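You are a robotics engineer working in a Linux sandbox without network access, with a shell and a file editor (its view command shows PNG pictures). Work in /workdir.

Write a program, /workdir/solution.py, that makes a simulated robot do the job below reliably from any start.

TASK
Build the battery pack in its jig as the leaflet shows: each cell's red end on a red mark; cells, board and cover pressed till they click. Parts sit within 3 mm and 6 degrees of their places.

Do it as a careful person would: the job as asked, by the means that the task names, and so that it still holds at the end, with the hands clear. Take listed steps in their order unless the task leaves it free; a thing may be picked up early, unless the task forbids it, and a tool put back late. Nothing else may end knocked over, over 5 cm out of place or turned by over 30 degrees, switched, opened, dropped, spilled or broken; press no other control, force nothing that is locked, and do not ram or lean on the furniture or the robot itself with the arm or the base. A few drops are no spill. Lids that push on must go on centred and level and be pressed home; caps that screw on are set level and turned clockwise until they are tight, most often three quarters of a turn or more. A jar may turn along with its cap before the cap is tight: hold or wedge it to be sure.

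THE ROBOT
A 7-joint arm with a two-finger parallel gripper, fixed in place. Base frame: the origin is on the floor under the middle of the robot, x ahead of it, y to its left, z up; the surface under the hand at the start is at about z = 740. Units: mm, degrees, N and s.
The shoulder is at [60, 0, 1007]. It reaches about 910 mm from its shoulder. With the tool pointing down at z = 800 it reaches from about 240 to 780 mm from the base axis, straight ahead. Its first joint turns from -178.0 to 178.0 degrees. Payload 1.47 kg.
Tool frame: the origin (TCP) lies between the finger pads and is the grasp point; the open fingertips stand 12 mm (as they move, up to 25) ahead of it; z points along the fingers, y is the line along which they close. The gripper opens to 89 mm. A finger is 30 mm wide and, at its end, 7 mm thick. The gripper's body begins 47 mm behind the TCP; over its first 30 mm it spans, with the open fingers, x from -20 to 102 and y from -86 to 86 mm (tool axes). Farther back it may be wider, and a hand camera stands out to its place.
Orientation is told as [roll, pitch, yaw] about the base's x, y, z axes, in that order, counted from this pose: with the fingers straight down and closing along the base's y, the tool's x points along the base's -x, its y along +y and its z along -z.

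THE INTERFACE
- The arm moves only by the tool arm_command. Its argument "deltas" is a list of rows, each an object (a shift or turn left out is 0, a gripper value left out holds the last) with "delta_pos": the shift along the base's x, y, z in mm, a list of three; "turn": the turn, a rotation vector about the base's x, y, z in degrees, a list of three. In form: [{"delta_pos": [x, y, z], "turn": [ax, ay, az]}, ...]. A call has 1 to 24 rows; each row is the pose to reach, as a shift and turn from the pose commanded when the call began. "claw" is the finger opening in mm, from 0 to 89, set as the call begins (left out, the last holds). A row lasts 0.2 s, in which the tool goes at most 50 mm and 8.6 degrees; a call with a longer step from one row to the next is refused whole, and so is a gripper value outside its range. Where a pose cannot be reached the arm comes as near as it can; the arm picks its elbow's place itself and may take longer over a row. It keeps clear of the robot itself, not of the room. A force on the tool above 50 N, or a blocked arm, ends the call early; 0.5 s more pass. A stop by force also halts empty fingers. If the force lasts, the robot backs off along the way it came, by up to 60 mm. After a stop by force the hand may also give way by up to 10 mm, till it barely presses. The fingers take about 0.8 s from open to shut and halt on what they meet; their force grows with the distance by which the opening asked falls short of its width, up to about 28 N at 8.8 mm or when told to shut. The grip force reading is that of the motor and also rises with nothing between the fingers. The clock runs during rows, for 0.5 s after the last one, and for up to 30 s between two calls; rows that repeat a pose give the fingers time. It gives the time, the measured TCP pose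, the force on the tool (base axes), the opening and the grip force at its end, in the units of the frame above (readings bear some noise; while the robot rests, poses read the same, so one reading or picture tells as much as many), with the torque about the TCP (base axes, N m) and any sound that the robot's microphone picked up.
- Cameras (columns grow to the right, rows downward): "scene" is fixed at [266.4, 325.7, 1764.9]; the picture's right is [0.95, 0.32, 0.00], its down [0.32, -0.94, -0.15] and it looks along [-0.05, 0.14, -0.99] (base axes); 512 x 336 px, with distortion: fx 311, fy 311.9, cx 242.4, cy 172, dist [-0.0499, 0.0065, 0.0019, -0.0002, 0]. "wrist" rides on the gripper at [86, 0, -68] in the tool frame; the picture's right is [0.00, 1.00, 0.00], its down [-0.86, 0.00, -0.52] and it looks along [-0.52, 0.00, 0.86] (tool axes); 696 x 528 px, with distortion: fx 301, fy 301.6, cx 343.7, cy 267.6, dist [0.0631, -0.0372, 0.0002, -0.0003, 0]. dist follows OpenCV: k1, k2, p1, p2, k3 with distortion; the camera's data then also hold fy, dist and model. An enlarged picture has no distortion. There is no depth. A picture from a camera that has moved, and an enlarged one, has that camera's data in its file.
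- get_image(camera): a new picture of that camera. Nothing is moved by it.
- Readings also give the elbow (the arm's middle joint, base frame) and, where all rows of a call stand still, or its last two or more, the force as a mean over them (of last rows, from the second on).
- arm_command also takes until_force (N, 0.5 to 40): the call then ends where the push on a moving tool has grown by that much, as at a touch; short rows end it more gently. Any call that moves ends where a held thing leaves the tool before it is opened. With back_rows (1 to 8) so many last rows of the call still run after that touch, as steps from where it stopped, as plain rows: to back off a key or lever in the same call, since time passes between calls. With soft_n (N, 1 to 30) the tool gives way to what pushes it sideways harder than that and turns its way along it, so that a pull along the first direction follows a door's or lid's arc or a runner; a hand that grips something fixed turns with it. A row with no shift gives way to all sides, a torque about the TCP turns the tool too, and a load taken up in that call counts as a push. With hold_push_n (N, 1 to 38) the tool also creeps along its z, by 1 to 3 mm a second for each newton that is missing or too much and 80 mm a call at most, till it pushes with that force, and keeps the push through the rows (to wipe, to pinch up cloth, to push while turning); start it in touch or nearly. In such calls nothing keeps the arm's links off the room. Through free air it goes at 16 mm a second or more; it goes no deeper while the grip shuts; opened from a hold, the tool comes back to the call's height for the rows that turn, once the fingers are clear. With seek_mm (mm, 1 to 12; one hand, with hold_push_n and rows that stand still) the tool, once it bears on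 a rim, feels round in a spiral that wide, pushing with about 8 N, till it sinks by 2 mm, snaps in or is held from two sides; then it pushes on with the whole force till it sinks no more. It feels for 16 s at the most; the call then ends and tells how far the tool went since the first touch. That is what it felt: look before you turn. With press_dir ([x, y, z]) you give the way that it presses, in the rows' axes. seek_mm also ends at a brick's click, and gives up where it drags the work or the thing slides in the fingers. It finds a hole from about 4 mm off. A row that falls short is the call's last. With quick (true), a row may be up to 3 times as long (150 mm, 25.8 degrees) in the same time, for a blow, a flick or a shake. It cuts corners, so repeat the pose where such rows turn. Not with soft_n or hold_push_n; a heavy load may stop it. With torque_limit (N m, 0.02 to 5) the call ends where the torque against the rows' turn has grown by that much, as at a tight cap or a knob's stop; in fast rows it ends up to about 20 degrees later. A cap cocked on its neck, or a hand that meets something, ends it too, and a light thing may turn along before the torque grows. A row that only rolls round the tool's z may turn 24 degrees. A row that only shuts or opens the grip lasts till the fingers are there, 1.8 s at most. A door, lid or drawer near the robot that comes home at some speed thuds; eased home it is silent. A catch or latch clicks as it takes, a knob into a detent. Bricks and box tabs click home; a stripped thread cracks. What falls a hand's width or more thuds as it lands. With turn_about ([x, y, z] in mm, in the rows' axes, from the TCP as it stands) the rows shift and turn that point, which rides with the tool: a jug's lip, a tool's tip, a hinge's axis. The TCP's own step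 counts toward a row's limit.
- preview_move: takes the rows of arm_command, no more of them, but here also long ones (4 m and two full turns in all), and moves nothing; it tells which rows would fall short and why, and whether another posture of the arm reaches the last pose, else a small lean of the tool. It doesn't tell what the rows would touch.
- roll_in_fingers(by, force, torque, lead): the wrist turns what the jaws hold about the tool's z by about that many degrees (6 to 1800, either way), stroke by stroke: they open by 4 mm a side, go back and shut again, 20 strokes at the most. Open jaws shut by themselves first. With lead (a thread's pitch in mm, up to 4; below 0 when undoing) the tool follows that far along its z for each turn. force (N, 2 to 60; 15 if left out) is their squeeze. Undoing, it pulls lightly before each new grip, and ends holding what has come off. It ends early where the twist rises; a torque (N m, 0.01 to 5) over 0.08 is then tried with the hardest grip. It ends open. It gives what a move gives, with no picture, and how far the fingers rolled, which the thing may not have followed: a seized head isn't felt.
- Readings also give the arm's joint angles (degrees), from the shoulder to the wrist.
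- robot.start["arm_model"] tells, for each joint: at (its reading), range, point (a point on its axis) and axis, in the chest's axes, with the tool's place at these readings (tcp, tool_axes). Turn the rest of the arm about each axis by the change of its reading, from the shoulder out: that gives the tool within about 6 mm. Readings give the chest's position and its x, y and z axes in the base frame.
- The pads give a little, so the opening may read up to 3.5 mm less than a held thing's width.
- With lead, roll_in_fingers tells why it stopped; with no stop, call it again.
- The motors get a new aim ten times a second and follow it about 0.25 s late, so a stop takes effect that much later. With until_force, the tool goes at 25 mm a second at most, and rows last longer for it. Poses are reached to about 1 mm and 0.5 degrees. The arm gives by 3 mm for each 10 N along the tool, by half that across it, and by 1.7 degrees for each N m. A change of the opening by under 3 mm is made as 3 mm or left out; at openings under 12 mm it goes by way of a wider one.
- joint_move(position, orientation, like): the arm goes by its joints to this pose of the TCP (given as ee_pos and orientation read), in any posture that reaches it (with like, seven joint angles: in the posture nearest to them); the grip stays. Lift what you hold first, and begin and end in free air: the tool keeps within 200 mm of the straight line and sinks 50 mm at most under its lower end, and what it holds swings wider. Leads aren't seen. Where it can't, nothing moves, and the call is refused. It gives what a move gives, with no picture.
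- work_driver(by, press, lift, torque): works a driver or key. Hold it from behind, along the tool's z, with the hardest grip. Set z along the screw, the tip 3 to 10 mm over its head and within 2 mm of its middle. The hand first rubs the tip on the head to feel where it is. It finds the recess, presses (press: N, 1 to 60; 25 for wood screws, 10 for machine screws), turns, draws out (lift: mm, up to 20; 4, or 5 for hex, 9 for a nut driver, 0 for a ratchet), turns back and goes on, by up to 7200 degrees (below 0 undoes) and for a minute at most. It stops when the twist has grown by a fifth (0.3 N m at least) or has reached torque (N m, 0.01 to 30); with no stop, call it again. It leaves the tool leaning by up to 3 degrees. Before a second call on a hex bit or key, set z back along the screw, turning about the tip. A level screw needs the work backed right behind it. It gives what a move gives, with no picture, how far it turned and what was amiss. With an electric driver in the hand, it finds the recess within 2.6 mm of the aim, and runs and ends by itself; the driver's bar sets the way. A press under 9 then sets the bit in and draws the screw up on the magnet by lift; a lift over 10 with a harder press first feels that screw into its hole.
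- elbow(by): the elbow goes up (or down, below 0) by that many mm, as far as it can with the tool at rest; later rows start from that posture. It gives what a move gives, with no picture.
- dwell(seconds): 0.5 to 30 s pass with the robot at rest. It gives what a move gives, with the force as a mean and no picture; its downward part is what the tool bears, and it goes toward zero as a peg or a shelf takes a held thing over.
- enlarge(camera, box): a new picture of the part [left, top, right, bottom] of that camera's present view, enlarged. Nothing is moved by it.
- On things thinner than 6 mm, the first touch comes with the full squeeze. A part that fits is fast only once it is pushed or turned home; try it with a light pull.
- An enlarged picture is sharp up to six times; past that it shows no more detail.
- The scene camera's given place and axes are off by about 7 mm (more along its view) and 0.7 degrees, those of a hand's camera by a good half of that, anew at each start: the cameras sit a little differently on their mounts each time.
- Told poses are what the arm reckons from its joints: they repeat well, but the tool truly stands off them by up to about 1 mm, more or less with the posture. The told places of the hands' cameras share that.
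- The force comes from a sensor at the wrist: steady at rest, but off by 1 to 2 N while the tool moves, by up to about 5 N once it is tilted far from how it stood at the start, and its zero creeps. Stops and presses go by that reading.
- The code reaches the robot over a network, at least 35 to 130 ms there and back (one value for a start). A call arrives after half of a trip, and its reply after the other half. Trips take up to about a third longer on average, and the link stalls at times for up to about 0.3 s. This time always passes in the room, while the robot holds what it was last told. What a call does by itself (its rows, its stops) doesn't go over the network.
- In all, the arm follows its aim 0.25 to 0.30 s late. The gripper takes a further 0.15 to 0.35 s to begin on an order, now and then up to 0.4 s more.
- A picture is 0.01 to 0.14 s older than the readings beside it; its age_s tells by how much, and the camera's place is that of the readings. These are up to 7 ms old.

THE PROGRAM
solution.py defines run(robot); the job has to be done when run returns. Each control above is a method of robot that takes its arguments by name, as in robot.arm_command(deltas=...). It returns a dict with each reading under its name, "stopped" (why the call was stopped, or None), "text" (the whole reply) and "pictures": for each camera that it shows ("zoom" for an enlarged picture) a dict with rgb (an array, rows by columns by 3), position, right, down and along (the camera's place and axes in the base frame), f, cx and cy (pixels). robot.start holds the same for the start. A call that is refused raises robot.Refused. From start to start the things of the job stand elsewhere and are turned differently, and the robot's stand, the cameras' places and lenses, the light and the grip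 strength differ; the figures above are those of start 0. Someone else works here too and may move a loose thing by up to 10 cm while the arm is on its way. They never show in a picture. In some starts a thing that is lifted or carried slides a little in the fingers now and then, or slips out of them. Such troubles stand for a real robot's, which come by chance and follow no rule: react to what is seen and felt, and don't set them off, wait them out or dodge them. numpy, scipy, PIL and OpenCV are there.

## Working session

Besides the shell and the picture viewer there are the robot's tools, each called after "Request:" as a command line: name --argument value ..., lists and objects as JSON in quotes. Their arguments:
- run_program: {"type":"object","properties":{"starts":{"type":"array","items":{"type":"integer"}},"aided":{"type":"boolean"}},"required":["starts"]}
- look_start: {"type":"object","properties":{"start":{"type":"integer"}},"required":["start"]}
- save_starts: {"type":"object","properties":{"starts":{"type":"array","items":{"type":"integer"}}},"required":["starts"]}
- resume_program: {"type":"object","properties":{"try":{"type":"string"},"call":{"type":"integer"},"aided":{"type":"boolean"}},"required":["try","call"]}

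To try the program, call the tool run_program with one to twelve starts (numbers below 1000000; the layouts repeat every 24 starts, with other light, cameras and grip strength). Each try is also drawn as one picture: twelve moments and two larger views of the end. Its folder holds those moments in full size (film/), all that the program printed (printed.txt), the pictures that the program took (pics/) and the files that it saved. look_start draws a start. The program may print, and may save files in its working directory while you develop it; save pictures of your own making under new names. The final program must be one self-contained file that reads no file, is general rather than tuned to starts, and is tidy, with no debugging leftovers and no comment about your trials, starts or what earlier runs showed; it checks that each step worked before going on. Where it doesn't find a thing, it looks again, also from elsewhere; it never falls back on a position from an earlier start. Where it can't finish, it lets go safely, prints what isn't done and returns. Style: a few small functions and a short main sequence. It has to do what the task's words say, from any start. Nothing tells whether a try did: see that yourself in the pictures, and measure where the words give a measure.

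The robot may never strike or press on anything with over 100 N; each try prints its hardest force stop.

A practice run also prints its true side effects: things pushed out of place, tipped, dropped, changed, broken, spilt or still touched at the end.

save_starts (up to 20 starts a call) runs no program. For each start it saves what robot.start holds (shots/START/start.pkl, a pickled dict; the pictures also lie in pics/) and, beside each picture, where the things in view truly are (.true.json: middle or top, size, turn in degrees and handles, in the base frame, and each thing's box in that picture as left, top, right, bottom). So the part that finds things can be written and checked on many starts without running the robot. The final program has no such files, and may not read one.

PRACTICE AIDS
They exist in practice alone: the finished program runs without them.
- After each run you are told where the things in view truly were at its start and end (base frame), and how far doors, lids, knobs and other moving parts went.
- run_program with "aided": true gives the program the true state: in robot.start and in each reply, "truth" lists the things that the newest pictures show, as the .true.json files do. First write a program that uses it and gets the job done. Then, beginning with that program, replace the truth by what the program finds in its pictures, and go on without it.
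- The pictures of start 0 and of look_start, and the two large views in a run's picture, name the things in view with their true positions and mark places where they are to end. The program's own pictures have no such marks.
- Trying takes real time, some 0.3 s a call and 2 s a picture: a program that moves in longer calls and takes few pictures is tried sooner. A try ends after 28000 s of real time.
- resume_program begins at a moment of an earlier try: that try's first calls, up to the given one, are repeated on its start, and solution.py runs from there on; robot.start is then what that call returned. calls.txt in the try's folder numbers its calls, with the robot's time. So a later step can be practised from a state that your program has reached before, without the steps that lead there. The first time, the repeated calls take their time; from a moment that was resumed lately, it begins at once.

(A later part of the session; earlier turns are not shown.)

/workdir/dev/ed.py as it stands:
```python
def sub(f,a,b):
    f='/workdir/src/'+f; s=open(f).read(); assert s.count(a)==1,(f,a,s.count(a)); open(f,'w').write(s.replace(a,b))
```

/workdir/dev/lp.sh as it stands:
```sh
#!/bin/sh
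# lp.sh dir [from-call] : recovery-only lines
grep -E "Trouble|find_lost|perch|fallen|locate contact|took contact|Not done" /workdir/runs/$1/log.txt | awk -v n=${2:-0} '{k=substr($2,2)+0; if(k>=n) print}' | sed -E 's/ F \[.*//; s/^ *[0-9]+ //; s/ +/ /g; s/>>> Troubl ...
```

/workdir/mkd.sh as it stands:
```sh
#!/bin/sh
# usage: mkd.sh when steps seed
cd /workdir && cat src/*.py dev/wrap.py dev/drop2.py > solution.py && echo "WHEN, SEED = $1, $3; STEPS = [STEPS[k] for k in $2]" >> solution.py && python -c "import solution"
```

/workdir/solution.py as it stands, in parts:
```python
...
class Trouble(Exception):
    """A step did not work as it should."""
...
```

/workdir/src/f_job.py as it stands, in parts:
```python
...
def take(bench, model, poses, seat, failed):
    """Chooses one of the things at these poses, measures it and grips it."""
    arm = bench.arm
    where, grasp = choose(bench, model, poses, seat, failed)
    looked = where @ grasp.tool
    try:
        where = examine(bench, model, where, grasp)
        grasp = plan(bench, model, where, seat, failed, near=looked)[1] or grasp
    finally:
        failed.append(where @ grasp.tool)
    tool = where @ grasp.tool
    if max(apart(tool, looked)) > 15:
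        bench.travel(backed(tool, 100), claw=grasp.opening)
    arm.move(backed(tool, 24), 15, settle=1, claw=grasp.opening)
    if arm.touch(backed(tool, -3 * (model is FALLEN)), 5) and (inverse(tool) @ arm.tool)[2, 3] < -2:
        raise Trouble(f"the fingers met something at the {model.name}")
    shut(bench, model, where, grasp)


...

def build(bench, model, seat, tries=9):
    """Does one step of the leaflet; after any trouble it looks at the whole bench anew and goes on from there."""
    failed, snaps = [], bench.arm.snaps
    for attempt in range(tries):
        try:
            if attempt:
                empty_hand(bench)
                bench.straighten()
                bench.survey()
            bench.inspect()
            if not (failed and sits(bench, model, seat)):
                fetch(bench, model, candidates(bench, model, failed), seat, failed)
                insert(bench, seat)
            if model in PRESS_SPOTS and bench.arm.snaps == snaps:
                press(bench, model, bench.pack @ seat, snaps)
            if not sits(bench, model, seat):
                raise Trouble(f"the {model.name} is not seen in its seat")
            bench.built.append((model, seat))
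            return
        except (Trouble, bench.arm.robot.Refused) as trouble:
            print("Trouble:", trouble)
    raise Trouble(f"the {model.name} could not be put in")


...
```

View /workdir/pics/a.png

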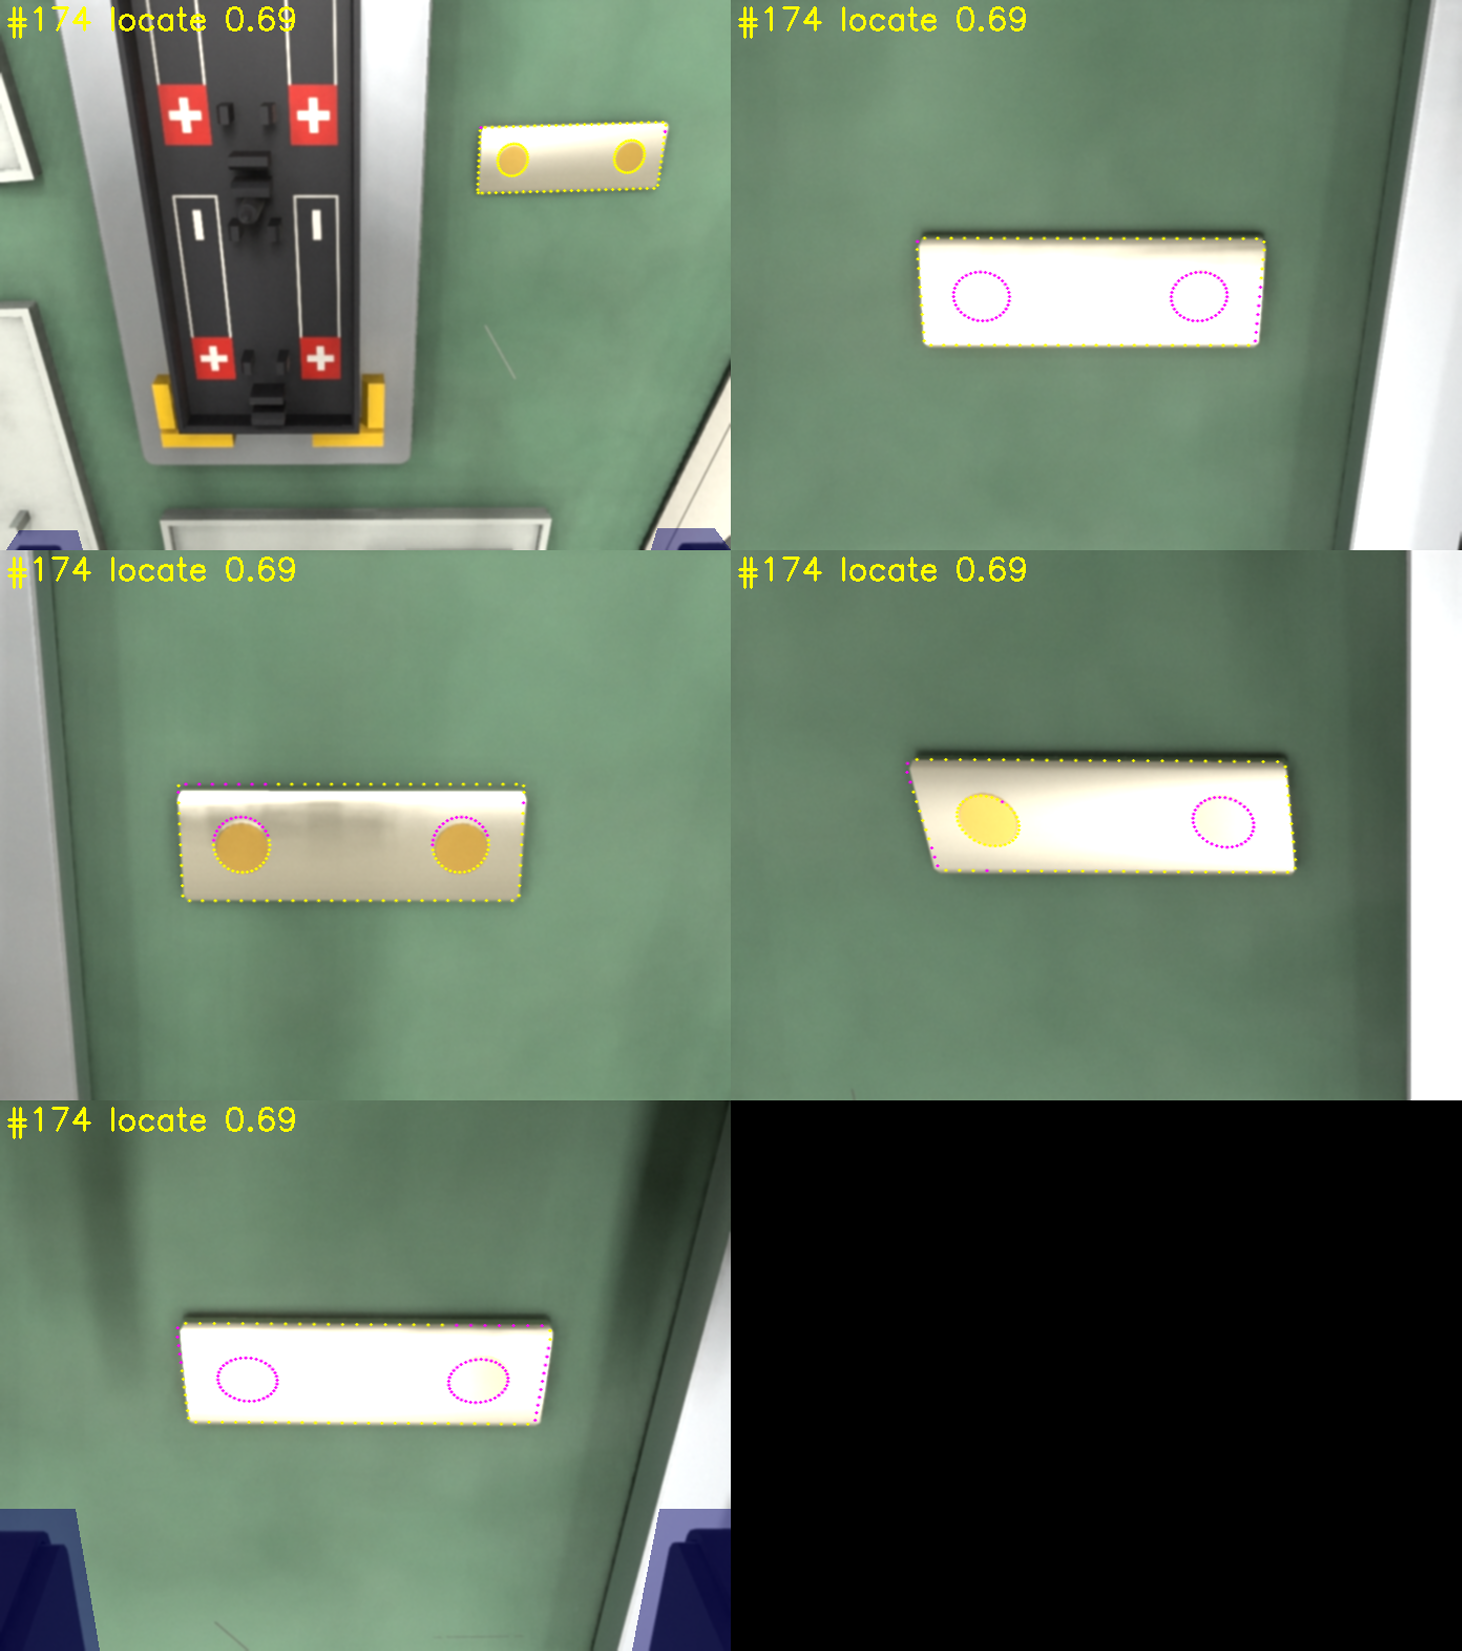

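```bash
cd /workdir && grep -hE "took" runs/034_start*/log.txt | sed -E 's/.*took ([a-z ]+) w .*stretch ([0-9]+).*J\[([^]]*)\].*/\2 \1 \3/' | sort -n | head -12; grep -l "passed its limit" runs/0[2-5]*/log.txt | head -20; grep -h "HEARD.*passed its limit" runs/0[2-5]*/log.txt | sed -E 's/stopped in row//; s/the force.*measured one//' | head -20; cat dev/drop2.py
```

```text
135 cell -12, -26, 10, 181, 11, 26, 78
146 cover -14, -23, -6, 179, -6, 25, -104
151 cover 11, -22, -4, 178, -4, 24, 103
204 cell 86, -5, -7, 166, -36, 10, -69
223 cell 121, 8, -41, 152, 95, 4, -90
224 cell 68, -1, -2, 164, 4, 5, -137
224 cover 37, -6, -18, 164, -4, 23, -68
226 cell 1, -7, 5, 163, 2, 23, -83
230 shell -25, -5, 14, 162, 3, 23, -105
238 shell -20, -4, 26, 161, 5, 23, -86
239 cell -52, -5, 33, 160, -20, 28, 167
243 board 5, -3, 3, 160, 1, 24, 100
runs/029_start25/log.txt
runs/041_start6/log.txt
runs/053_start10/log.txt
  383 #320    HEARD/STOP snap  3:  [-0.7 -0.1  1.4] [53.2, 28.2, -42.7, 118.9, 27.9, 43.1, -88.5]
  369 #276    HEARD/STOP None  1:  [ 0.7 -0.8  6.3] [78.0, 16.3, 15.3, 131.8, -9.7, 31.2, 42.9]
  454 #360    HEARD/STOP None  2:  [-0.3  0.1  6.1] [1.6, -4.8, -16.0, 162.3, -2.8, 22.2, -102.2]

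# ============ recovery practice: let go of things on the way
_insert = insert
_rng = None
def insert(bench, seat):
    global _rng
    arm, load = bench.arm, bench.load
    if _rng is None: _rng = np.random.default_rng(int(abs(arm.robot.r.start['ee_pos'][0] * 100) + np.sum(arm.robot.r.start['pictures']['scene']['rgb'][::40, ::40])) + SEED)
    key = len(bench.built)
    if key in WHEN and key not in _B.setdefault('dropped', []):
        _B['dropped'].append(key)
        place = bench.pack @ seat
        arm.move(raised(arm.aim, CARRY_Z), 15)
        P = arm.path(raised(place @ inverse(load.hold), CARRY_Z), 35); frac = min(_rng.uniform(0.05, 1.2), 1); n = int(len(P) * frac)
        w = load.grasp.width + 11
        stopped = arm.follow(P[:max(n - 2, 1)])
        if stopped: raise Trouble('natural ' + stopped)
        arm.follow(P[max(n - 2, 1):n + 2] or [arm.aim], claw=w)
        arm.robot.dwell(seconds=1.5); arm.grip(load.grasp.width - 11)
        raise Trouble('TEST DROP at %.2f' % frac)
    return _insert(bench, seat)
```

```bash
cd /workdir && grep -E "#(27[0-8]) " runs/041_start6/log.txt | cut -c1-260; grep -hE "took fallen" runs/04[4-9]*/log.txt runs/05*/log.txt | sed -E 's/.*took fallen plate (w [0-9.]+) cost [0-9.]+ ([a-zA-Z]+) (\[[^]]*\]) dev (\[[^]]*\]).*F (\[[^]]*\]).*/\1 \2 \3 \4 \5/' | tr -s ' ' | sort | head -70
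```

```text
  365 #273   locate tumbled board share 0.73 [-468.6  199.4   12.9   -6.5  -13.2   57.7] moved [-0.1  0.4 -0.3  3.3  0.3 -0. ]
  369 #276    HEARD/STOP None stopped in row 1: the force on the tool passed its limit at 50 N (the readings are from after the stop); the commanded pose is now the measured one [ 0.7 -0.8  6.3] [78.0, 16.3, 15.3, 131.8, -9.7, 31.2, 42.9]
  372 #277 >>> Trouble: the fingers did not shut on the tumbled board
w 17.2 STAGE [ 0. 0. 24. 0. 0. -90.] [0.3 0. 1.4] [ 0.1 -0.3 0.7]
w 17.2 STAGE [ 0. 3.7 27.6 -20. 0. 90. ] [-0.5 0. 1.5] [-0.3 -1.3 -0.3]
w 17.2 STAGE [-0. -3.7 27.6 20. -0. 90. ] [-0.1 0. 0.5] [0.7 0. 1.9]
w 17.3 STAGE [ 0. 10. 24. 0. 0. 90.] [-0.2 0. 1.6] [-0.2 0.1 0.8]
w 17.3 STAGE [ 0. 26.8 27.1 -45. 0. 90. ] [-1.5 0. 1.1] [-1. 1.6 4.2]
w 17.3 STAGE [ 0. 3.7 27.6 -20. 0. 90. ] [0.2 0. 1.6] [0.2 0. 0.4]
w 50.5 STAGE [-3. 0. 21.3 0. 0. 0. ] [-0.7 0. 3. ] [0.2 0.5 7.8]
w 50.8 STAGE [ 8.8 0. 25.1 0. 20. 0. ] [ 0.2 0. -2.8] [-0.1 -0.6 2. ]
w 51.1 STAGE [10.9 0. 25.3 0. 45. 0. ] [-0.8 0. 2.2] [-0.9 0.7 3.8]
w 51.1 direct [ 6. 0. 21.3 0. 0. 0. ] [-0.1 0. 2.1] [-0.6 -0.3 5.1]
w 51.1 direct [ 6. 0. 21.3 0. 0. 0. ] [0.2 0. 1.6] [-1.1 -1. 4.1]
w 51.1 direct [ 6. 0. 21.3 0. 0. 0. ] [0.6 0. 1.7] [ 1.4 -0.5 2.9]
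w 51.1 direct [22.4 0. 14.2 0. 66. 0. ] [ 0.1 0. -0.2] [ 0.8 0.1 -1. ]
w 51.1 direct [22.4 0. 14.2 0. 66. 0. ] [ 0.3 0. -0.3] [-0.5 1.5 0.6]
w 51.1 direct [22.4 0. 14.2 0. 66. 0. ] [-0.3 0. -0.3] [0.3 1.1 3.5]
w 51.1 direct [22.4 0. 14.2 0. 66. 0. ] [-0.5 0. -0.1] [-0.6 1.7 0.2]
w 51.1 direct [22.4 0. 14.2 0. 66. 0. ] [0. 0. 0.1] [-0.7 0.4 -0.2]
w 51.2 STAGE [ 8.8 0. 25.1 0. 20. 0. ] [-0.3 0. -2.4] [ 0.3 -0.5 2.2]
w 51.2 STAGE [-10.9 0. 25.3 -0. -45. 180. ] [-0.9 0. -0.1] [-2.6 0.3 5.9]
w 51.2 STAGE [-3. 0. 21.3 0. 0. 0. ] [-0.8 0. 1.8] [-0.8 1.5 6.6]
w 51.2 direct [ 6. 0. 21.3 0. 0. 0. ] [-0. 0. 1.4] [-0.1 0.2 3.6]
w 51.2 direct [ 6. 0. 21.3 0. 0. 0. ] [-0.6 0. 1.6] [-3.8 -0.2 10.1]
w 51.2 direct [ 6. 0. 21.3 0. 0. 0. ] [0.3 0. 1.4] [-0.2 -0.2 3.9]
w 51.2 direct [ 6. 0. 21.3 0. 0. 0. ] [0.4 0. 1.6] [-1.1 -0.2 6.9]
w 51.2 direct [ 6. 0. 21.3 0. 0. 0. ] [0.7 0. 1.6] [-0.8 -1.9 5. ]
w 51.2 direct [22.4 0. 14.2 0. 66. 0. ] [ 0.2 0. -0. ] [ 0.1 0.8 -0.1]
w 51.2 direct [22.4 0. 14.2 0. 66. 0. ] [ 0.2 0. -0.3] [0.4 0.8 0.3]
w 51.2 direct [22.4 0. 14.2 0. 66. 0. ] [-0.6 0. -0.4] [0.6 0.9 0.8]
w 51.3 direct [ 6. 0. 21.3 0. 0. 0. ] [-0.1 0. -3.3] [1. 0.5 0.1]
w 51.3 direct [22.4 0. 14.2 0. 66. 0. ] [-0.7 0. -0.3] [0.6 1. 0.2]
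w 51.7 direct [ 6. 0. 21.3 0. 0. 0. ] [-0.2 0. 1.8] [-0.2 -0.1 4.4]
w 51.7 direct [ 6. 0. 21.3 0. 0. 0. ] [0.3 0. 1.5] [-0.4 -1. 4.8]
```

```bash
cd /workdir/dev && python - <<'E'
from ed import sub
sub('f_job.py', '''[2, 3] < -2:
        raise Trouble(f"the fingers met''', '''[2, 3] < -2:
        failed.append(tool)
        raise Trouble(f"the fingers met''')
sub('f_job.py', 'seat, tries=9)', 'seat, tries=12)')
E
cd /workdir && ./mkd.sh "(1,2,3)" "(0,1,2,3,4)" 2 && tail -1 solution.py
```

```text
WHEN, SEED = (1,2,3), 2; STEPS = [STEPS[k] for k in (0,1,2,3,4)]
```

Request:
run_program --starts '[4,13,3,16,7,21]'

```text
start 4: the program ran to its end; ended at 788 s after 606 calls; force stops 0; side effects: none; picture: runs/054_start4/film.png
truly, at the start (base frame, mm): battery jig middle [46.0, 586.0, 749.0], turned -14.0 degrees; battery shell middle [35.0, 424.0, 756.0], turned 0.0 degrees; contact plate middle [363.0, 644.0, 753.0], turned -22.0 degrees; contact plate middle [402.0, 629.0, 753.0], turned -22.0 degrees; contact plate middle [441.0, 614.0, 753.0], turned -22.0 degrees; contact plate middle [481.0, 598.0, 753.0], turned -22.0 degrees; protection board middle [370.0, 518.0, 753.0], turned -47.0 degrees; battery cover middle [35.0, 336.0, 751.0], turned 0.0 degrees; lithium cell middle [173.0, 358.0, 749.0], turned 97.0 degrees; lithium cell middle [478.0, 316.0, 749.0], turned 151.0 degrees; lithium cell middle [318.0, 367.0, 753.0], turned 92.0 degrees; lithium cell middle [475.0, 389.0, 749.0], turned 177.0 degrees; lithium cell middle [255.0, 432.0, 753.0], turned 0.0 degrees; lithium cell middle [282.0, 306.0, 753.0], turned -176.0 degrees; shell tray middle [35.0, 380.0, 743.0], turned 0.0 degrees; cell tray middle [305.0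, 380.0, 747.0], turned 0.0 degrees
truly, at the end (base frame, mm): battery jig middle [46.0, 586.0, 749.0], turned -14.0 degrees; battery shell middle [46.0, 586.0, 764.0], turned -14.0 degrees; contact plate middle [79.0, 577.0, 763.0], turned -13.0 degrees; contact plate middle [146.0, 561.0, 763.0], turned -14.0 degrees; protection board middle [370.0, 517.0, 753.0], turned -46.0 degrees; battery cover middle [35.0, 336.0, 751.0], turned 0.0 degrees; lithium cell middle [172.0, 358.0, 749.0], turned 97.0 degrees; lithium cell middle [478.0, 316.0, 749.0], turned 151.0 degrees; lithium cell middle [318.0, 367.0, 753.0], turned 92.0 degrees; lithium cell middle [475.0, 389.0, 749.0], turned 177.0 degrees; lithium cell middle [255.0, 432.0, 753.0], turned 0.0 degrees; lithium cell middle [282.0, 306.0, 753.0], turned -176.0 degrees; shell tray middle [35.0, 380.0, 743.0], turned 0.0 degrees; battery leaflet middle [152.0, 827.0, 873.0], turned 0.0 degrees; cell tray middle [305.0, 380.0, 747.0], turned 0.0 degrees; plate tray middle [409.0, 589.0, 746.0], turned -21.0 degrees
truly, parts that move: print key slides from 0 (shut) to 2 (open) mm: -0 at the start, -0 to -0 on the way, -0 at the end
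Trouble: TEST DROP at 0.76
Trouble: the contact plate is not where it was seen
Trouble: TEST DROP at 1.00
Trouble: the contact plate is not where it was seen
Trouble: TEST DROP at 1.00
Trouble: the contact plate is not where it was seen
The battery pack is built.

start 13: the program ran to its end; ended at 1417 s after 1171 calls; force stops 0; side effects: none; picture: runs/054_start13/film.png
truly, at the start (base frame, mm): battery jig middle [495.0, -10.0, 749.0], turned -90.0 degrees; battery shell middle [378.0, 73.0, 756.0], turned -85.0 degrees; contact plate middle [554.0, -192.0, 753.0], turned -90.0 degrees; contact plate middle [554.0, -234.0, 753.0], turned -90.0 degrees; contact plate middle [554.0, -276.0, 753.0], turned -90.0 degrees; contact plate middle [554.0, -318.0, 753.0], turned -90.0 degrees; protection board middle [357.0, -365.0, 746.0], turned -175.0 degrees; battery cover middle [290.0, 66.0, 751.0], turned -85.0 degrees; lithium cell middle [472.0, -393.0, 749.0], turned 112.0 degrees; lithium cell middle [312.0, -269.0, 753.0], turned 112.0 degrees; lithium cell middle [334.0, -147.0, 753.0], turned 92.0 degrees; lithium cell middle [250.0, -347.0, 749.0], turned 107.0 degrees; lithium cell middle [528.0, -392.0, 749.0], turned -111.0 degrees; lithium cell middle [389.0, -245.0, 753.0], turned 92.0 degrees; plate tray middle [522.0, -255.0, 746.0], turned -90.0 degrees; cell tray middle [336.0, -197.0, 747.0], turned -88.0 degrees
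truly, at the end (base frame, mm): battery jig middle [495.0, -10.0, 749.0], turned -90.0 degrees; battery shell middle [495.0, -10.0, 764.0], turned -90.0 degrees; contact plate middle [495.0, 93.0, 763.0], turned -90.0 degrees; contact plate middle [496.0, 24.0, 763.0], turned -90.0 degrees; contact plate middle [496.0, -45.0, 763.0], turned -90.0 degrees; contact plate middle [496.0, -114.0, 763.0], turned -90.0 degrees; protection board middle [357.0, -365.0, 746.0], turned -175.0 degrees; battery cover middle [291.0, 68.0, 751.0], turned -85.0 degrees; lithium cell middle [472.0, -393.0, 749.0], turned 112.0 degrees; lithium cell middle [312.0, -269.0, 753.0], turned 112.0 degrees; lithium cell middle [334.0, -147.0, 753.0], turned 91.0 degrees; lithium cell middle [250.0, -347.0, 749.0], turned 107.0 degrees; lithium cell middle [528.0, -392.0, 749.0], turned -111.0 degrees; lithium cell middle [389.0, -245.0, 753.0], turned 91.0 degrees; plate tray middle [522.0, -255.0, 746.0], turned -90.0 degrees; cell tray middle [336.0, -197.0, 747.0], turned -89.0 degrees
truly, parts that move: print key slides from 0 (shut) to 2 (open) mm: -0 at the start, -0 to -0 on the way, -0 at the end
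Trouble: TEST DROP at 0.72
Trouble: the contact plate is not where it was seen
Trouble: the fingers did not shut on the fallen plate
Trouble: the fingers did not shut on the fallen plate
Trouble: the fingers did not shut on the fallen plate
Trouble: the fingers did not shut on the fallen plate
Trouble: TEST DROP at 0.81
Trouble: the contact plate is not where it was seen
Trouble: TEST DROP at 1.00
Trouble: the contact plate is not where it was seen
Trouble: the fingers met something at the fallen plate
Trouble: the fingers did not shut on the fallen plate
Trouble: the fingers met something at the fallen plate
Trouble: the fingers did not shut on the fallen plate
The battery pack is built.

start 3: the program ran to its end; ended at 1141 s after 902 calls; force stops 0; side effects: none; picture: runs/054_start3/film.png
truly, at the start (base frame, mm): battery jig middle [5.0, 625.0, 749.0], turned 159.0 degrees; battery shell middle [-15.0, 474.0, 756.0], turned 0.0 degrees; contact plate middle [251.0, 660.0, 753.0], turned -4.0 degrees; contact plate middle [292.0, 658.0, 753.0], turned -4.0 degrees; protection board middle [435.0, 608.0, 746.0], turned 101.0 degrees; battery cover middle [-15.0, 386.0, 751.0], turned 0.0 degrees; lithium cell middle [428.0, 376.0, 749.0], turned -120.0 degrees; lithium cell middle [425.0, 435.0, 749.0], turned -127.0 degrees; lithium cell middle [205.0, 430.0, 753.0], turned 180.0 degrees; lithium cell middle [305.0, 430.0, 753.0], turned 0.0 degrees; lithium cell middle [128.0, 470.0, 749.0], turned -96.0 degrees; lithium cell middle [305.0, 482.0, 753.0], turned 180.0 degrees; shell tray middle [-15.0, 430.0, 743.0], turned 0.0 degrees; cell tray middle [255.0, 430.0, 747.0], turned 0.0 degrees
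truly, at the end (base frame, mm): battery jig middle [5.0, 625.0, 749.0], turned 159.0 degrees; battery shell middle [5.0, 625.0, 764.0], turned -21.0 degrees; contact plate middle [138.0, 411.0, 741.0], turned -1.0 degrees; contact plate middle [292.0, 657.0, 753.0], turned -4.0 degrees; contact plate middle [334.0, 655.0, 753.0], turned -4.0 degrees; contact plate middle [376.0, 652.0, 753.0], turned -4.0 degrees; protection board middle [435.0, 608.0, 746.0], turned 101.0 degrees; battery cover middle [-15.0, 386.0, 751.0], turned 0.0 degrees; lithium cell middle [428.0, 376.0, 749.0], turned -120.0 degrees; lithium cell middle [425.0, 435.0, 749.0], turned -127.0 degrees; lithium cell middle [205.0, 430.0, 753.0], turned 180.0 degrees; lithium cell middle [305.0, 430.0, 753.0], turned 0.0 degrees; lithium cell middle [128.0, 470.0, 749.0], turned -96.0 degrees; lithium cell middle [305.0, 482.0, 753.0], turned 180.0 degrees; cell tray middle [255.0, 430.0, 747.0], turned 0.0 degrees; shell tray middle [-15.0, 430.0, 743.0], turned 0.0 degrees
truly, parts that move: print key slides from 0 (shut) to 2 (open) mm: -0 at the start, -0 to -0 on the way, -0 at the end
Trouble: TEST DROP at 0.08
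Trouble: the contact plate is not where it was seen
Trouble: the fingers met something at the fallen plate
Trouble: the fingers met something at the fallen plate
Trouble: no contact plate is in sight and in reach
Trouble: a move was stopped: stopped in row 3: the held thing left the tool; the commanded pose is now the measured one
Trouble: a move was stopped: stopped in row 6: the held thing left the tool; the commanded pose is now the measured one
Trouble: the fingers met something at the fallen plate
Trouble: the fingers met something at the fallen plate
Trouble: the fingers met something at the fallen plate
Trouble: the fingers met something at the fallen plate
Trouble: the fingers met something at the fallen plate
Not done: contact plate, contact plate, contact plate, contact plate

start 16: the program ran to its end; ended at 2137 s after 1700 calls; force stops 1, the hardest at 50 N; side effects: none; picture: runs/054_start16/film.png
truly, at the start (base frame, mm): battery jig middle [113.0, 601.0, 749.0], turned -165.0 degrees; battery shell middle [30.0, 442.0, 756.0], turned 1.0 degrees; contact plate middle [292.0, 604.0, 753.0], turned 0.0 degrees; contact plate middle [334.0, 604.0, 753.0], turned 0.0 degrees; contact plate middle [376.0, 604.0, 753.0], turned 0.0 degrees; contact plate middle [418.0, 604.0, 753.0], turned 0.0 degrees; protection board middle [415.0, 509.0, 756.0], turned -22.0 degrees; battery cover middle [32.0, 354.0, 751.0], turned 1.0 degrees; lithium cell middle [355.0, 364.0, 753.0], turned 74.0 degrees; lithium cell middle [168.0, 408.0, 749.0], turned 87.0 degrees; lithium cell middle [465.0, 339.0, 749.0], turned -22.0 degrees; lithium cell middle [486.0, 425.0, 749.0], turned 66.0 degrees; lithium cell middle [255.0, 432.0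, 753.0], turned 0.0 degrees; lithium cell middle [355.0, 432.0, 753.0], turned 180.0 degrees; cell tray middle [305.0, 380.0, 747.0], turned 0.0 degrees; shell tray middle [31.0, 398.0, 743.0], turned 1.0 degrees
truly, at the end (base frame, mm): battery jig middle [113.0, 601.0, 749.0], turned -165.0 degrees; battery shell middle [113.0, 601.0, 764.0], turned 15.0 degrees; contact plate middle [147.0, 610.0, 763.0], turned 15.0 degrees; contact plate middle [213.0, 628.0, 763.0], turned 15.0 degrees; protection board middle [414.0, 509.0, 756.0], turned -21.0 degrees; battery cover middle [31.0, 354.0, 751.0], turned 1.0 degrees; lithium cell middle [394.0, 356.0, 753.0], turned 76.0 degrees; lithium cell middle [220.0, 386.0, 749.0], turned 89.0 degrees; lithium cell middle [492.0, 373.0, 749.0], turned -23.0 degrees; lithium cell middle [486.0, 425.0, 749.0], turned 66.0 degrees; lithium cell middle [289.0, 426.0, 753.0], turned 0.0 degrees; lithium cell middle [390.0, 425.0, 753.0], turned 180.0 degrees; battery leaflet middle [236.0, 794.0, 873.0], turned 1.0 degrees; plate tray middle [354.0, 571.0, 746.0], turned 0.0 degrees; cell tray middle [342.0, 373.0, 747.0], turned 0.0 degrees; shell tray middle [30.0, 399.0, 743.0], turned 1.0 degrees
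truly, parts that move: print key slides from 0 (shut) to 2 (open) mm: -0 at the start, -0 to -0 on the way, -0 at the end
Trouble: TEST DROP at 0.49
Trouble: the contact plate is not where it was seen
Trouble: the fingers met something at the fallen plate
Trouble: the fingers did not shut on the fallen plate
Trouble: a move was stopped: stopped in row 9: the held thing left the tool; the commanded pose is now the measured one
Trouble: a pose is out of reach
Trouble: a move was stopped: stopped in row 7: the held thing left the tool; the commanded pose is now the measured one
Trouble: natural stopped in row 5: the held thing left the tool; the commanded pose is now the measured one
Trouble: the contact plate is not where it was seen
Trouble: a move was stopped: stopped in row 8: the held thing left the tool; the commanded pose is now the measured one
Trouble: TEST DROP at 0.53
Trouble: the contact plate is not where it was seen
Trouble: a move was stopped: stopped in row 6: the held thing left the tool; the commanded pose is now the measured one
Trouble: the fingers met something at the fallen plate
Trouble: the fingers met something at the fallen plate
Trouble: a move was stopped: stopped in row 3: the held thing left the tool; the commanded pose is now the measured one
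Trouble: a move was stopped: stopped in row 1: the held thing left the tool; the commanded pose is now the measured one
Trouble: a move was stopped: stopped in row 14: the held thing left the tool; the commanded pose is now the measured one
Trouble: a move was stopped: stopped in row 13: the held thing left the tool; the commanded pose is now the measured one
Trouble: a move was stopped: stopped in row 11: the held thing left the tool; the commanded pose is now the measured one
Trouble: the fingers did not shut on the fallen plate
The battery pack is built.

start 7: the program ran to its end; ended at 1534 s after 1211 calls; force stops 0; side effects: none; picture: runs/054_start7/film.png
truly, at the start (base frame, mm): battery jig middle [465.0, 518.0, 749.0], turned 149.0 degrees; battery shell middle [325.0, 432.0, 756.0], turned -48.0 degrees; contact plate middle [622.0, 396.0, 753.0], turned -28.0 degrees; contact plate middle [659.0, 376.0, 753.0], turned -28.0 degrees; contact plate middle [696.0, 357.0, 753.0], turned -28.0 degrees; contact plate middle [733.0, 337.0, 753.0], turned -28.0 degrees; protection board middle [662.0, 265.0, 753.0], turned 153.0 degrees; battery cover middle [260.0, 373.0, 751.0], turned -48.0 degrees; lithium cell middle [294.0, 229.0, 749.0], turned 130.0 degrees; lithium cell middle [587.0, 130.0, 749.0], turned -135.0 degrees; lithium cell middle [444.0, 76.0, 749.0], turned 124.0 degrees; lithium cell middle [649.0, 109.0, 749.0], turned 142.0 degrees; lithium cell middle [576.0, 40.0, 749.0], turned -155.0 degrees; lithium cell middle [517.0, 194.0, 753.0], turned -45.0 degrees; cell tray middle [484.0, 195.0, 747.0], turned -45.0 degrees
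truly, at the end (base frame, mm): battery jig middle [465.0, 518.0, 749.0], turned 149.0 degrees; battery shell middle [465.0, 518.0, 764.0], turned -31.0 degrees; contact plate middle [376.0, 570.0, 763.0], turned -31.0 degrees; contact plate middle [637.0, 390.0, 745.0], turned -4.0 degrees; contact plate middle [732.0, 329.0, 753.0], turned -26.0 degrees; protection board middle [664.0, 254.0, 753.0], turned 155.0 degrees; battery cover middle [260.0, 373.0, 751.0], turned -48.0 degrees; lithium cell middle [295.0, 230.0, 749.0], turned 130.0 degrees; lithium cell middle [587.0, 130.0, 749.0], turned -135.0 degrees; lithium cell middle [444.0, 76.0, 749.0], turned 124.0 degrees; lithium cell middle [649.0, 109.0, 749.0], turned 142.0 degrees; lithium cell middle [576.0, 40.0, 749.0], turned -155.0 degrees; lithium cell middle [517.0, 194.0, 753.0], turned -45.0 degrees; plate tray middle [662.0, 329.0, 746.0], turned -26.0 degrees; battery leaflet middle [691.0, 645.0, 873.0], turned -40.0 degrees; cell tray middle [484.0, 195.0, 747.0], turned -45.0 degrees
truly, parts that move: print key slides from 0 (shut) to 2 (open) mm: -0 at the start, -0 to -0 on the way, -0 at the end
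Trouble: TEST DROP at 0.57
Trouble: the contact plate is not where it was seen
Trouble: the fingers did not shut on the fallen plate
Trouble: the fingers met something at the fallen plate
Trouble: the fingers met something at the fallen plate
Trouble: TEST DROP at 0.15
Trouble: the contact plate is not where it was seen
Trouble: TEST DROP at 0.37
Trouble: the contact plate is not where it was seen
Trouble: the fingers did not shut on the fallen plate
Trouble: the fingers met something at the fallen plate
Trouble: the fingers did not shut on the fallen plate
Trouble: the fingers met something at the fallen plate
Trouble: the fingers met something at the fallen plate
Trouble: the fingers did not shut on the fallen plate
Trouble: the fingers did not shut on the fallen plate
Trouble: the fingers did not shut on the fallen plate
Trouble: the fingers met something at the fallen plate
Trouble: the fingers did not shut on the fallen plate
Not done: contact plate, contact plate

start 21: the program ran to its end; ended at 803 s after 604 calls; force stops 0; side effects: none; picture: runs/054_start21/film.png
truly, at the start (base frame, mm): battery jig middle [37.0, 612.0, 749.0], turned -7.0 degrees; battery shell middle [-15.0, 474.0, 756.0], turned 0.0 degrees; contact plate middle [236.0, 669.0, 753.0], turned 3.0 degrees; contact plate middle [278.0, 671.0, 753.0], turned 3.0 degrees; contact plate middle [320.0, 673.0, 753.0], turned 3.0 degrees; contact plate middle [362.0, 675.0, 753.0], turned 3.0 degrees; protection board middle [417.0, 614.0, 751.0], turned 7.0 degrees; battery cover middle [-15.0, 386.0, 751.0], turned 0.0 degrees; lithium cell middle [-69.0, 330.0, 749.0], turned -5.0 degrees; lithium cell middle [423.0, 492.0, 749.0], turned -172.0 degrees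; lithium cell middle [404.0, 432.0, 749.0], turned -33.0 degrees; lithium cell middle [416.0, 682.0, 749.0], turned 96.0 degrees; lithium cell middle [394.0, 336.0, 749.0], turned -60.0 degrees; lithium cell middle [254.0, 447.0, 753.0], turned 48.0 degrees; shell tray middle [-15.0, 430.0, 743.0], turned 0.0 degrees; cell tray middle [255.0, 430.0, 747.0], turned 0.0 degrees
truly, at the end (base frame, mm): battery jig middle [37.0, 612.0, 749.0], turned -7.0 degrees; battery shell middle [37.0, 612.0, 764.0], turned -7.0 degrees; contact plate middle [-66.0, 625.0, 763.0], turned -7.0 degrees; contact plate middle [71.0, 609.0, 763.0], turned -7.0 degrees; contact plate middle [139.0, 600.0, 763.0], turned -7.0 degrees; protection board middle [417.0, 614.0, 751.0], turned 7.0 degrees; battery cover middle [-15.0, 386.0, 751.0], turned 0.0 degrees; lithium cell middle [-69.0, 330.0, 749.0], turned -5.0 degrees; lithium cell middle [423.0, 492.0, 749.0], turned -172.0 degrees; lithium cell middle [404.0, 432.0, 749.0], turned -33.0 degrees; lithium cell middle [416.0, 682.0, 749.0], turned 96.0 degrees; lithium cell middle [394.0, 336.0, 749.0], turned -60.0 degrees; lithium cell middle [254.0, 447.0, 753.0], turned 48.0 degrees; plate tray middle [301.0, 640.0, 746.0], turned 3.0 degrees; cell tray middle [255.0, 430.0, 747.0], turned 0.0 degrees; shell tray middle [-15.0, 430.0, 743.0], turned 0.0 degrees
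truly, parts that move: print key slides from 0 (shut) to 2 (open) mm: -0 at the start, -0 to -0 on the way, -0 at the end
Trouble: TEST DROP at 0.37
Trouble: the contact plate is not where it was seen
Trouble: TEST DROP at 1.00
Trouble: the contact plate is not where it was seen
Trouble: TEST DROP at 0.15
Trouble: the contact plate is not where it was seen
The battery pack is built.
```

```bash
cd /workdir && for s in 3 7; do echo == $s; dev/lp.sh 054_start$s 0 90 | grep -v perch; done
```

```text
== 3
#73 locate P share 0.98 [-246. 350. 3.8 0. 0.3 -4.4]
#76 took P w 51.1 cost 0.0 direct [ 0. 0. 30.3 0. 0. 180. ] room 40 stretch 612
#81 !! TEST DROP at 0.08
#112 locate P share 0.00 [-245.8 350.3 4.2 -0. -0. -4.4]
#112 !! the P is not where it was seen
#154 find_lost (([-344.7, 355.6, 0.2, 2.2, 3.8, -25.5]), [-0.08, 0.01, 1.0])
#163 locate F share 0.71 [-345. 355.4 -0. -0. -0. 154.6]
#165 !! the fingers met something at the F
#207 find_lost (([-344.7, 355.7, 0.6, 2.2, 5.4, -25.9]), [-0.1, -0.01, 0.99])
#225 locate F share 0.67 [-345. 355.4 -0. -0. -0. 154.8]
#233 !! the fingers met something at the F
#372 find_lost None
#372 !! no P is in sight and in reach
#412 find_lost (([-344.6, 355.6, 0. , 3.2, 5.2, -25.4]), [-0.11, 0.01, 0.99])
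#421 locate F share 0.64 [-344.9 355.7 0. 0. 0. 154.5]
#431 took F w 17.3 cost 6.0 STAGE [ 0. 0. 24. 0. 0. -90.] room 58 stretch 595
#446 locate F share 0.91 [-507.4 166.1 3.9 -0. 0. 0.6]
#449 took F w 51.1 cost 2.4 direct [ 6. 0. 21.3 0. 0. 0. ] room 59 stretch 403
#461 took F w 51.1 cost 12.6 direct [22.4 0. 14.2 0. 66. 0. ] room 12 stretch 338
#493 locate P share 1.00 [-515.1 165.7 4.1 0. 0.3 179.1]
#496 took P w 51.1 cost 0.0 direct [ 0. 0. 30.3 0. 0. 180. ] room 66 stretch 405
#499 !! the held thing left the tool
#541 find_lost (([-472.4, 168.7, 3.7, -0.8, 3.8, 0.7]), [-0.07, -0.01, 1.0])
#557 locate F share 0.83 [-472.8 168.6 4. 0. -0. -178.8]
#560 took F w 17.3 cost 6.0 STAGE [ 0. 0. 24. 0. 0. 90.] room 62 stretch 402
#574 locate F share 0.81 [-513.1 164.6 3.9 0. 0. 179.1]
#577 took F w 51.1 cost 0.9 direct [ 6. 0. 21.3 0. 0. 0. ] room 59 stretch 404
#583 !! the held thing left the tool
#629 find_lost (([-361. , 102.2, -0.2, 0.5, 4.4, -1.1]), [-0.08, 0.01, 1.0])
#645 locate F share 0.86 [-361. 102. -0.1 0. 0. 178.7]
#652 !! the fingers met something at the F
#693 find_lost (([-361. , 102. , -0.4, 0.5, 4.6, -1.1]), [-0.08, 0.01, 1.0])
#702 locate F share 0.84 [-361. 101.9 -0.1 0. 0. 178.6]
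#709 !! the fingers met something at the F
#754 find_lost (([-361. , 102.1, -0.4, 0.5, 5.6, -1. ]), [-0.1, 0.01, 1.0])
#770 locate F share 0.81 [-361.1 101.9 -0.1 0. 0. 178.5]
#776 !! the fingers met something at the F
#822 find_lost (([-360.9, 102.2, -0.6, 0.4, 3.3, -1.1]), [-0.06, 0.01, 1.0])
#838 locate F share 0.77 [-361.1 101.8 -0.1 -0. 0. 178.7]
#845 !! the fingers met something at the F
#886 find_lost (([-360.9, 102. , -0.2, 0.5, 4.3, -1.1]), [-0.08, 0.01, 1.0])
#895 locate F share 0.85 [-361.1 101.9 -0.1 -0. 0. 178.5]
#901 !! the fingers met something at the F
#902 >>> Not done: P, contact plate, contact plate, contact plate
== 7
#73 locate P share 0.61 [-279.1 363.8 4.1 -0.1 0.4 16.6]
#76 took P w 51.2 cost 1.2 direct [ -1.2 0. 32.2 -0. -8. 180. ] room 65 stretch 598
#81 !! TEST DROP at 0.57
#110 locate P share 0.00 [-279.3 364.6 4.2 0. -0. 16.6]
#110 !! the P is not where it was seen
#148 find_lost (([-493. , 342.7, 22.9, -22.7, 19.5, 70.5]), [-0.47, 0.18, 0.87])
#157 locate F share 0.90 [-493. 342.7 22.8 -21.4 19.1 -109.6]
#161 !! the fingers did not shut on the F
#200 find_lost (([-490.9, 341.5, 22.7, -13.5, 25.1, 50.7]), [-0.44, 0.18, 0.88])
#209 locate F share 0.96 [-490.9 341.4 22.4 -12. 24. -129.3]
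#211 !! the fingers met something at the F
#249 find_lost (([-489.7, 341.3, 22.4, -11.9, 23.8, 51.2]), [-0.41, 0.19, 0.89])
#258 locate F share 0.95 [-489.8 341.3 22.4 -11.9 23.8 -128.8]
#260 !! the fingers met something at the F
#298 find_lost (([-489.3, 341.4, 21.9, -11.3, 22.7, 52. ]), [-0.39, 0.18, 0.9])
#307 locate F share 0.94 [-489.3 341.5 22.1 -11.6 23. -128. ]
#310 took F w 51.2 cost 16.7 STAGE [ 7.9 0. 25.3 0. 45. 0. ] room 55 stretch 500
#325 locate F share 0.95 [-515.4 178.4 3.9 0. 0. -2.7]
#328 took F w 51.2 cost 0.9 direct [ 6. 0. 21.3 0. 0. 0. ] room 59 stretch 430
#340 took F w 51.2 cost 12.6 direct [22.4 0. 14.2 0. 66. 0. ] room 14 stretch 390
#372 locate P share 1.00 [-515.4 177.9 3.9 0. 0.6 176.7]
#375 took P w 51.2 cost 0.0 direct [ 0. 0. 30.3 0. 0. 180. ] room 66 stretch 429
#399 locate P share 0.95 [-238.8 375.8 4.2 0.2 -0.5 16.7]
#402 took P w 51.2 cost 1.2 direct [-1.2 0. 32.2 0. -8. 0. ] room 53 stretch 615
#407 !! TEST DROP at 0.15
#437 locate P share 0.00 [-237.9 377.2 4. -0. 0. 16.6]
#437 !! the P is not where it was seen
#475 find_lost (([-328.3, 357.9, -0.4, -2.2, 3.2, 18. ]), [-0.06, -0.02, 1.0])
#484 locate F share 0.75 [-328.6 357.9 -0.1 -0. 0. -161.6]
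#491 took F w 51.2 cost 8.9 STAGE [-6. 0. 21.3 0. 0. 0. ] room 55 stretch 603
#506 locate F share 0.98 [-515.5 178.6 3.9 0. 0. -3.1]
#509 took F w 51.2 cost 0.9 direct [ 6. 0. 21.3 0. 0. 0. ] room 59 stretch 430
#521 took F w 51.2 cost 12.6 direct [22.4 0. 14.2 0. 66. 0. ] room 11 stretch 390
#553 locate P share 1.00 [-516.1 178.1 4. 0. 0.4 176.6]
#556 took P w 51.2 cost 0.0 direct [ 0. 0. 30.3 0. 0. 180. ] room 66 stretch 431
#580 locate P share 0.89 [-199.1 388.2 4.2 0. -0. 16.6]
#583 took P w 51.2 cost 2.4 direct [ -2.3 0. 33.6 0. -16. 0. ] room 40 stretch 619
#588 !! TEST DROP at 0.37
#618 locate P share 0.00 [-198.3 388.8 4.1 -0. -0. 16.6]
#618 !! the P is not where it was seen
#666 find_lost (([-268.7, 376.3, 3.6, -1.9, 0.7, 15.9]), [-0.02, -0.03, 1.0])
#675 locate F share 0.62 [-268.9 376.4 3.9 -0. 0. -163.6]
#679 !! the fingers did not shut on the F
#718 find_lost (([-267.9, 375.4, 4.3, -1.9, 2.5, 16.8]), [-0.05, -0.02, 1.0])
#727 locate F share 0.71 [-268. 375.6 4. -0. -0. -162.8]
#729 !! the fingers met something at the F
#777 find_lost (([-268. , 373.8, 4.7, -0.6, 2. , 17.9]), [-0.04, 0.0, 1.0])
#786 locate F share 0.76 [-267.8 374.1 3.9 -0. 0. -162.3]
#790 !! the fingers did not shut on the F
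#837 find_lost (([-266.2, 373.6, 4.2, -0.6, -2.7, 17.5]), [0.04, -0.02, 1.0])
#846 locate F share 0.73 [-266.6 373.5 3.9 0. -0. -162.3]
#848 !! the fingers met something at the F
#887 find_lost (([-266.5, 373.4, 4.5, -2.1, 2.5, 17.1]), [-0.05, -0.02, 1.0])
#896 locate F share 0.70 [-266.3 373.7 3.9 -0. 0. -162.2]
#906 !! the fingers met something at the F
#953 find_lost (([-266.6, 373.3, 4.1, -1.8, 2.7, 17.3]), [-0.05, -0.02, 1.0])
#962 locate F share 0.66 [-266.4 373.6 3.9 -0. 0. -162.2]
#970 !! the fingers did not shut on the F
#1018 find_lost (([-266.1, 372.4, 3.8, -1.7, 1.4, 17.4]), [-0.03, -0.02, 1.0])
#1027 locate F share 0.65 [-266.1 372.5 3.9 -0. 0. -162.4]
#1035 !! the fingers did not shut on the F
#1074 find_lost (([-265.9, 371.8, 4.1, -1.6, 2.1, 17.6]), [-0.04, -0.02, 1.0])
#1083 locate F share 0.69 [-266.2 371.8 4. 0. -0. -161.9]
#1091 !! the fingers did not shut on the F
#1138 find_lost (([-265. , 371.7, 3.7, -1.8, 1.7, 17.6]), [-0.04, -0.02, 1.0])
#1147 locate F share 0.64 [-265.2 371.7 3.9 0. -0. -161.9]
#1149 !! the fingers met something at the F
#1197 find_lost (([-264.9, 370.6, 4.1, -0.9, -0.4, 18. ]), [0.0, -0.02, 1.0])
#1206 locate F share 0.76 [-264.7 370.7 3.9 -0. 0. -161.7]
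#1210 !! the fingers did not shut on the F
#1211 >>> Not done: P, contact plate
```

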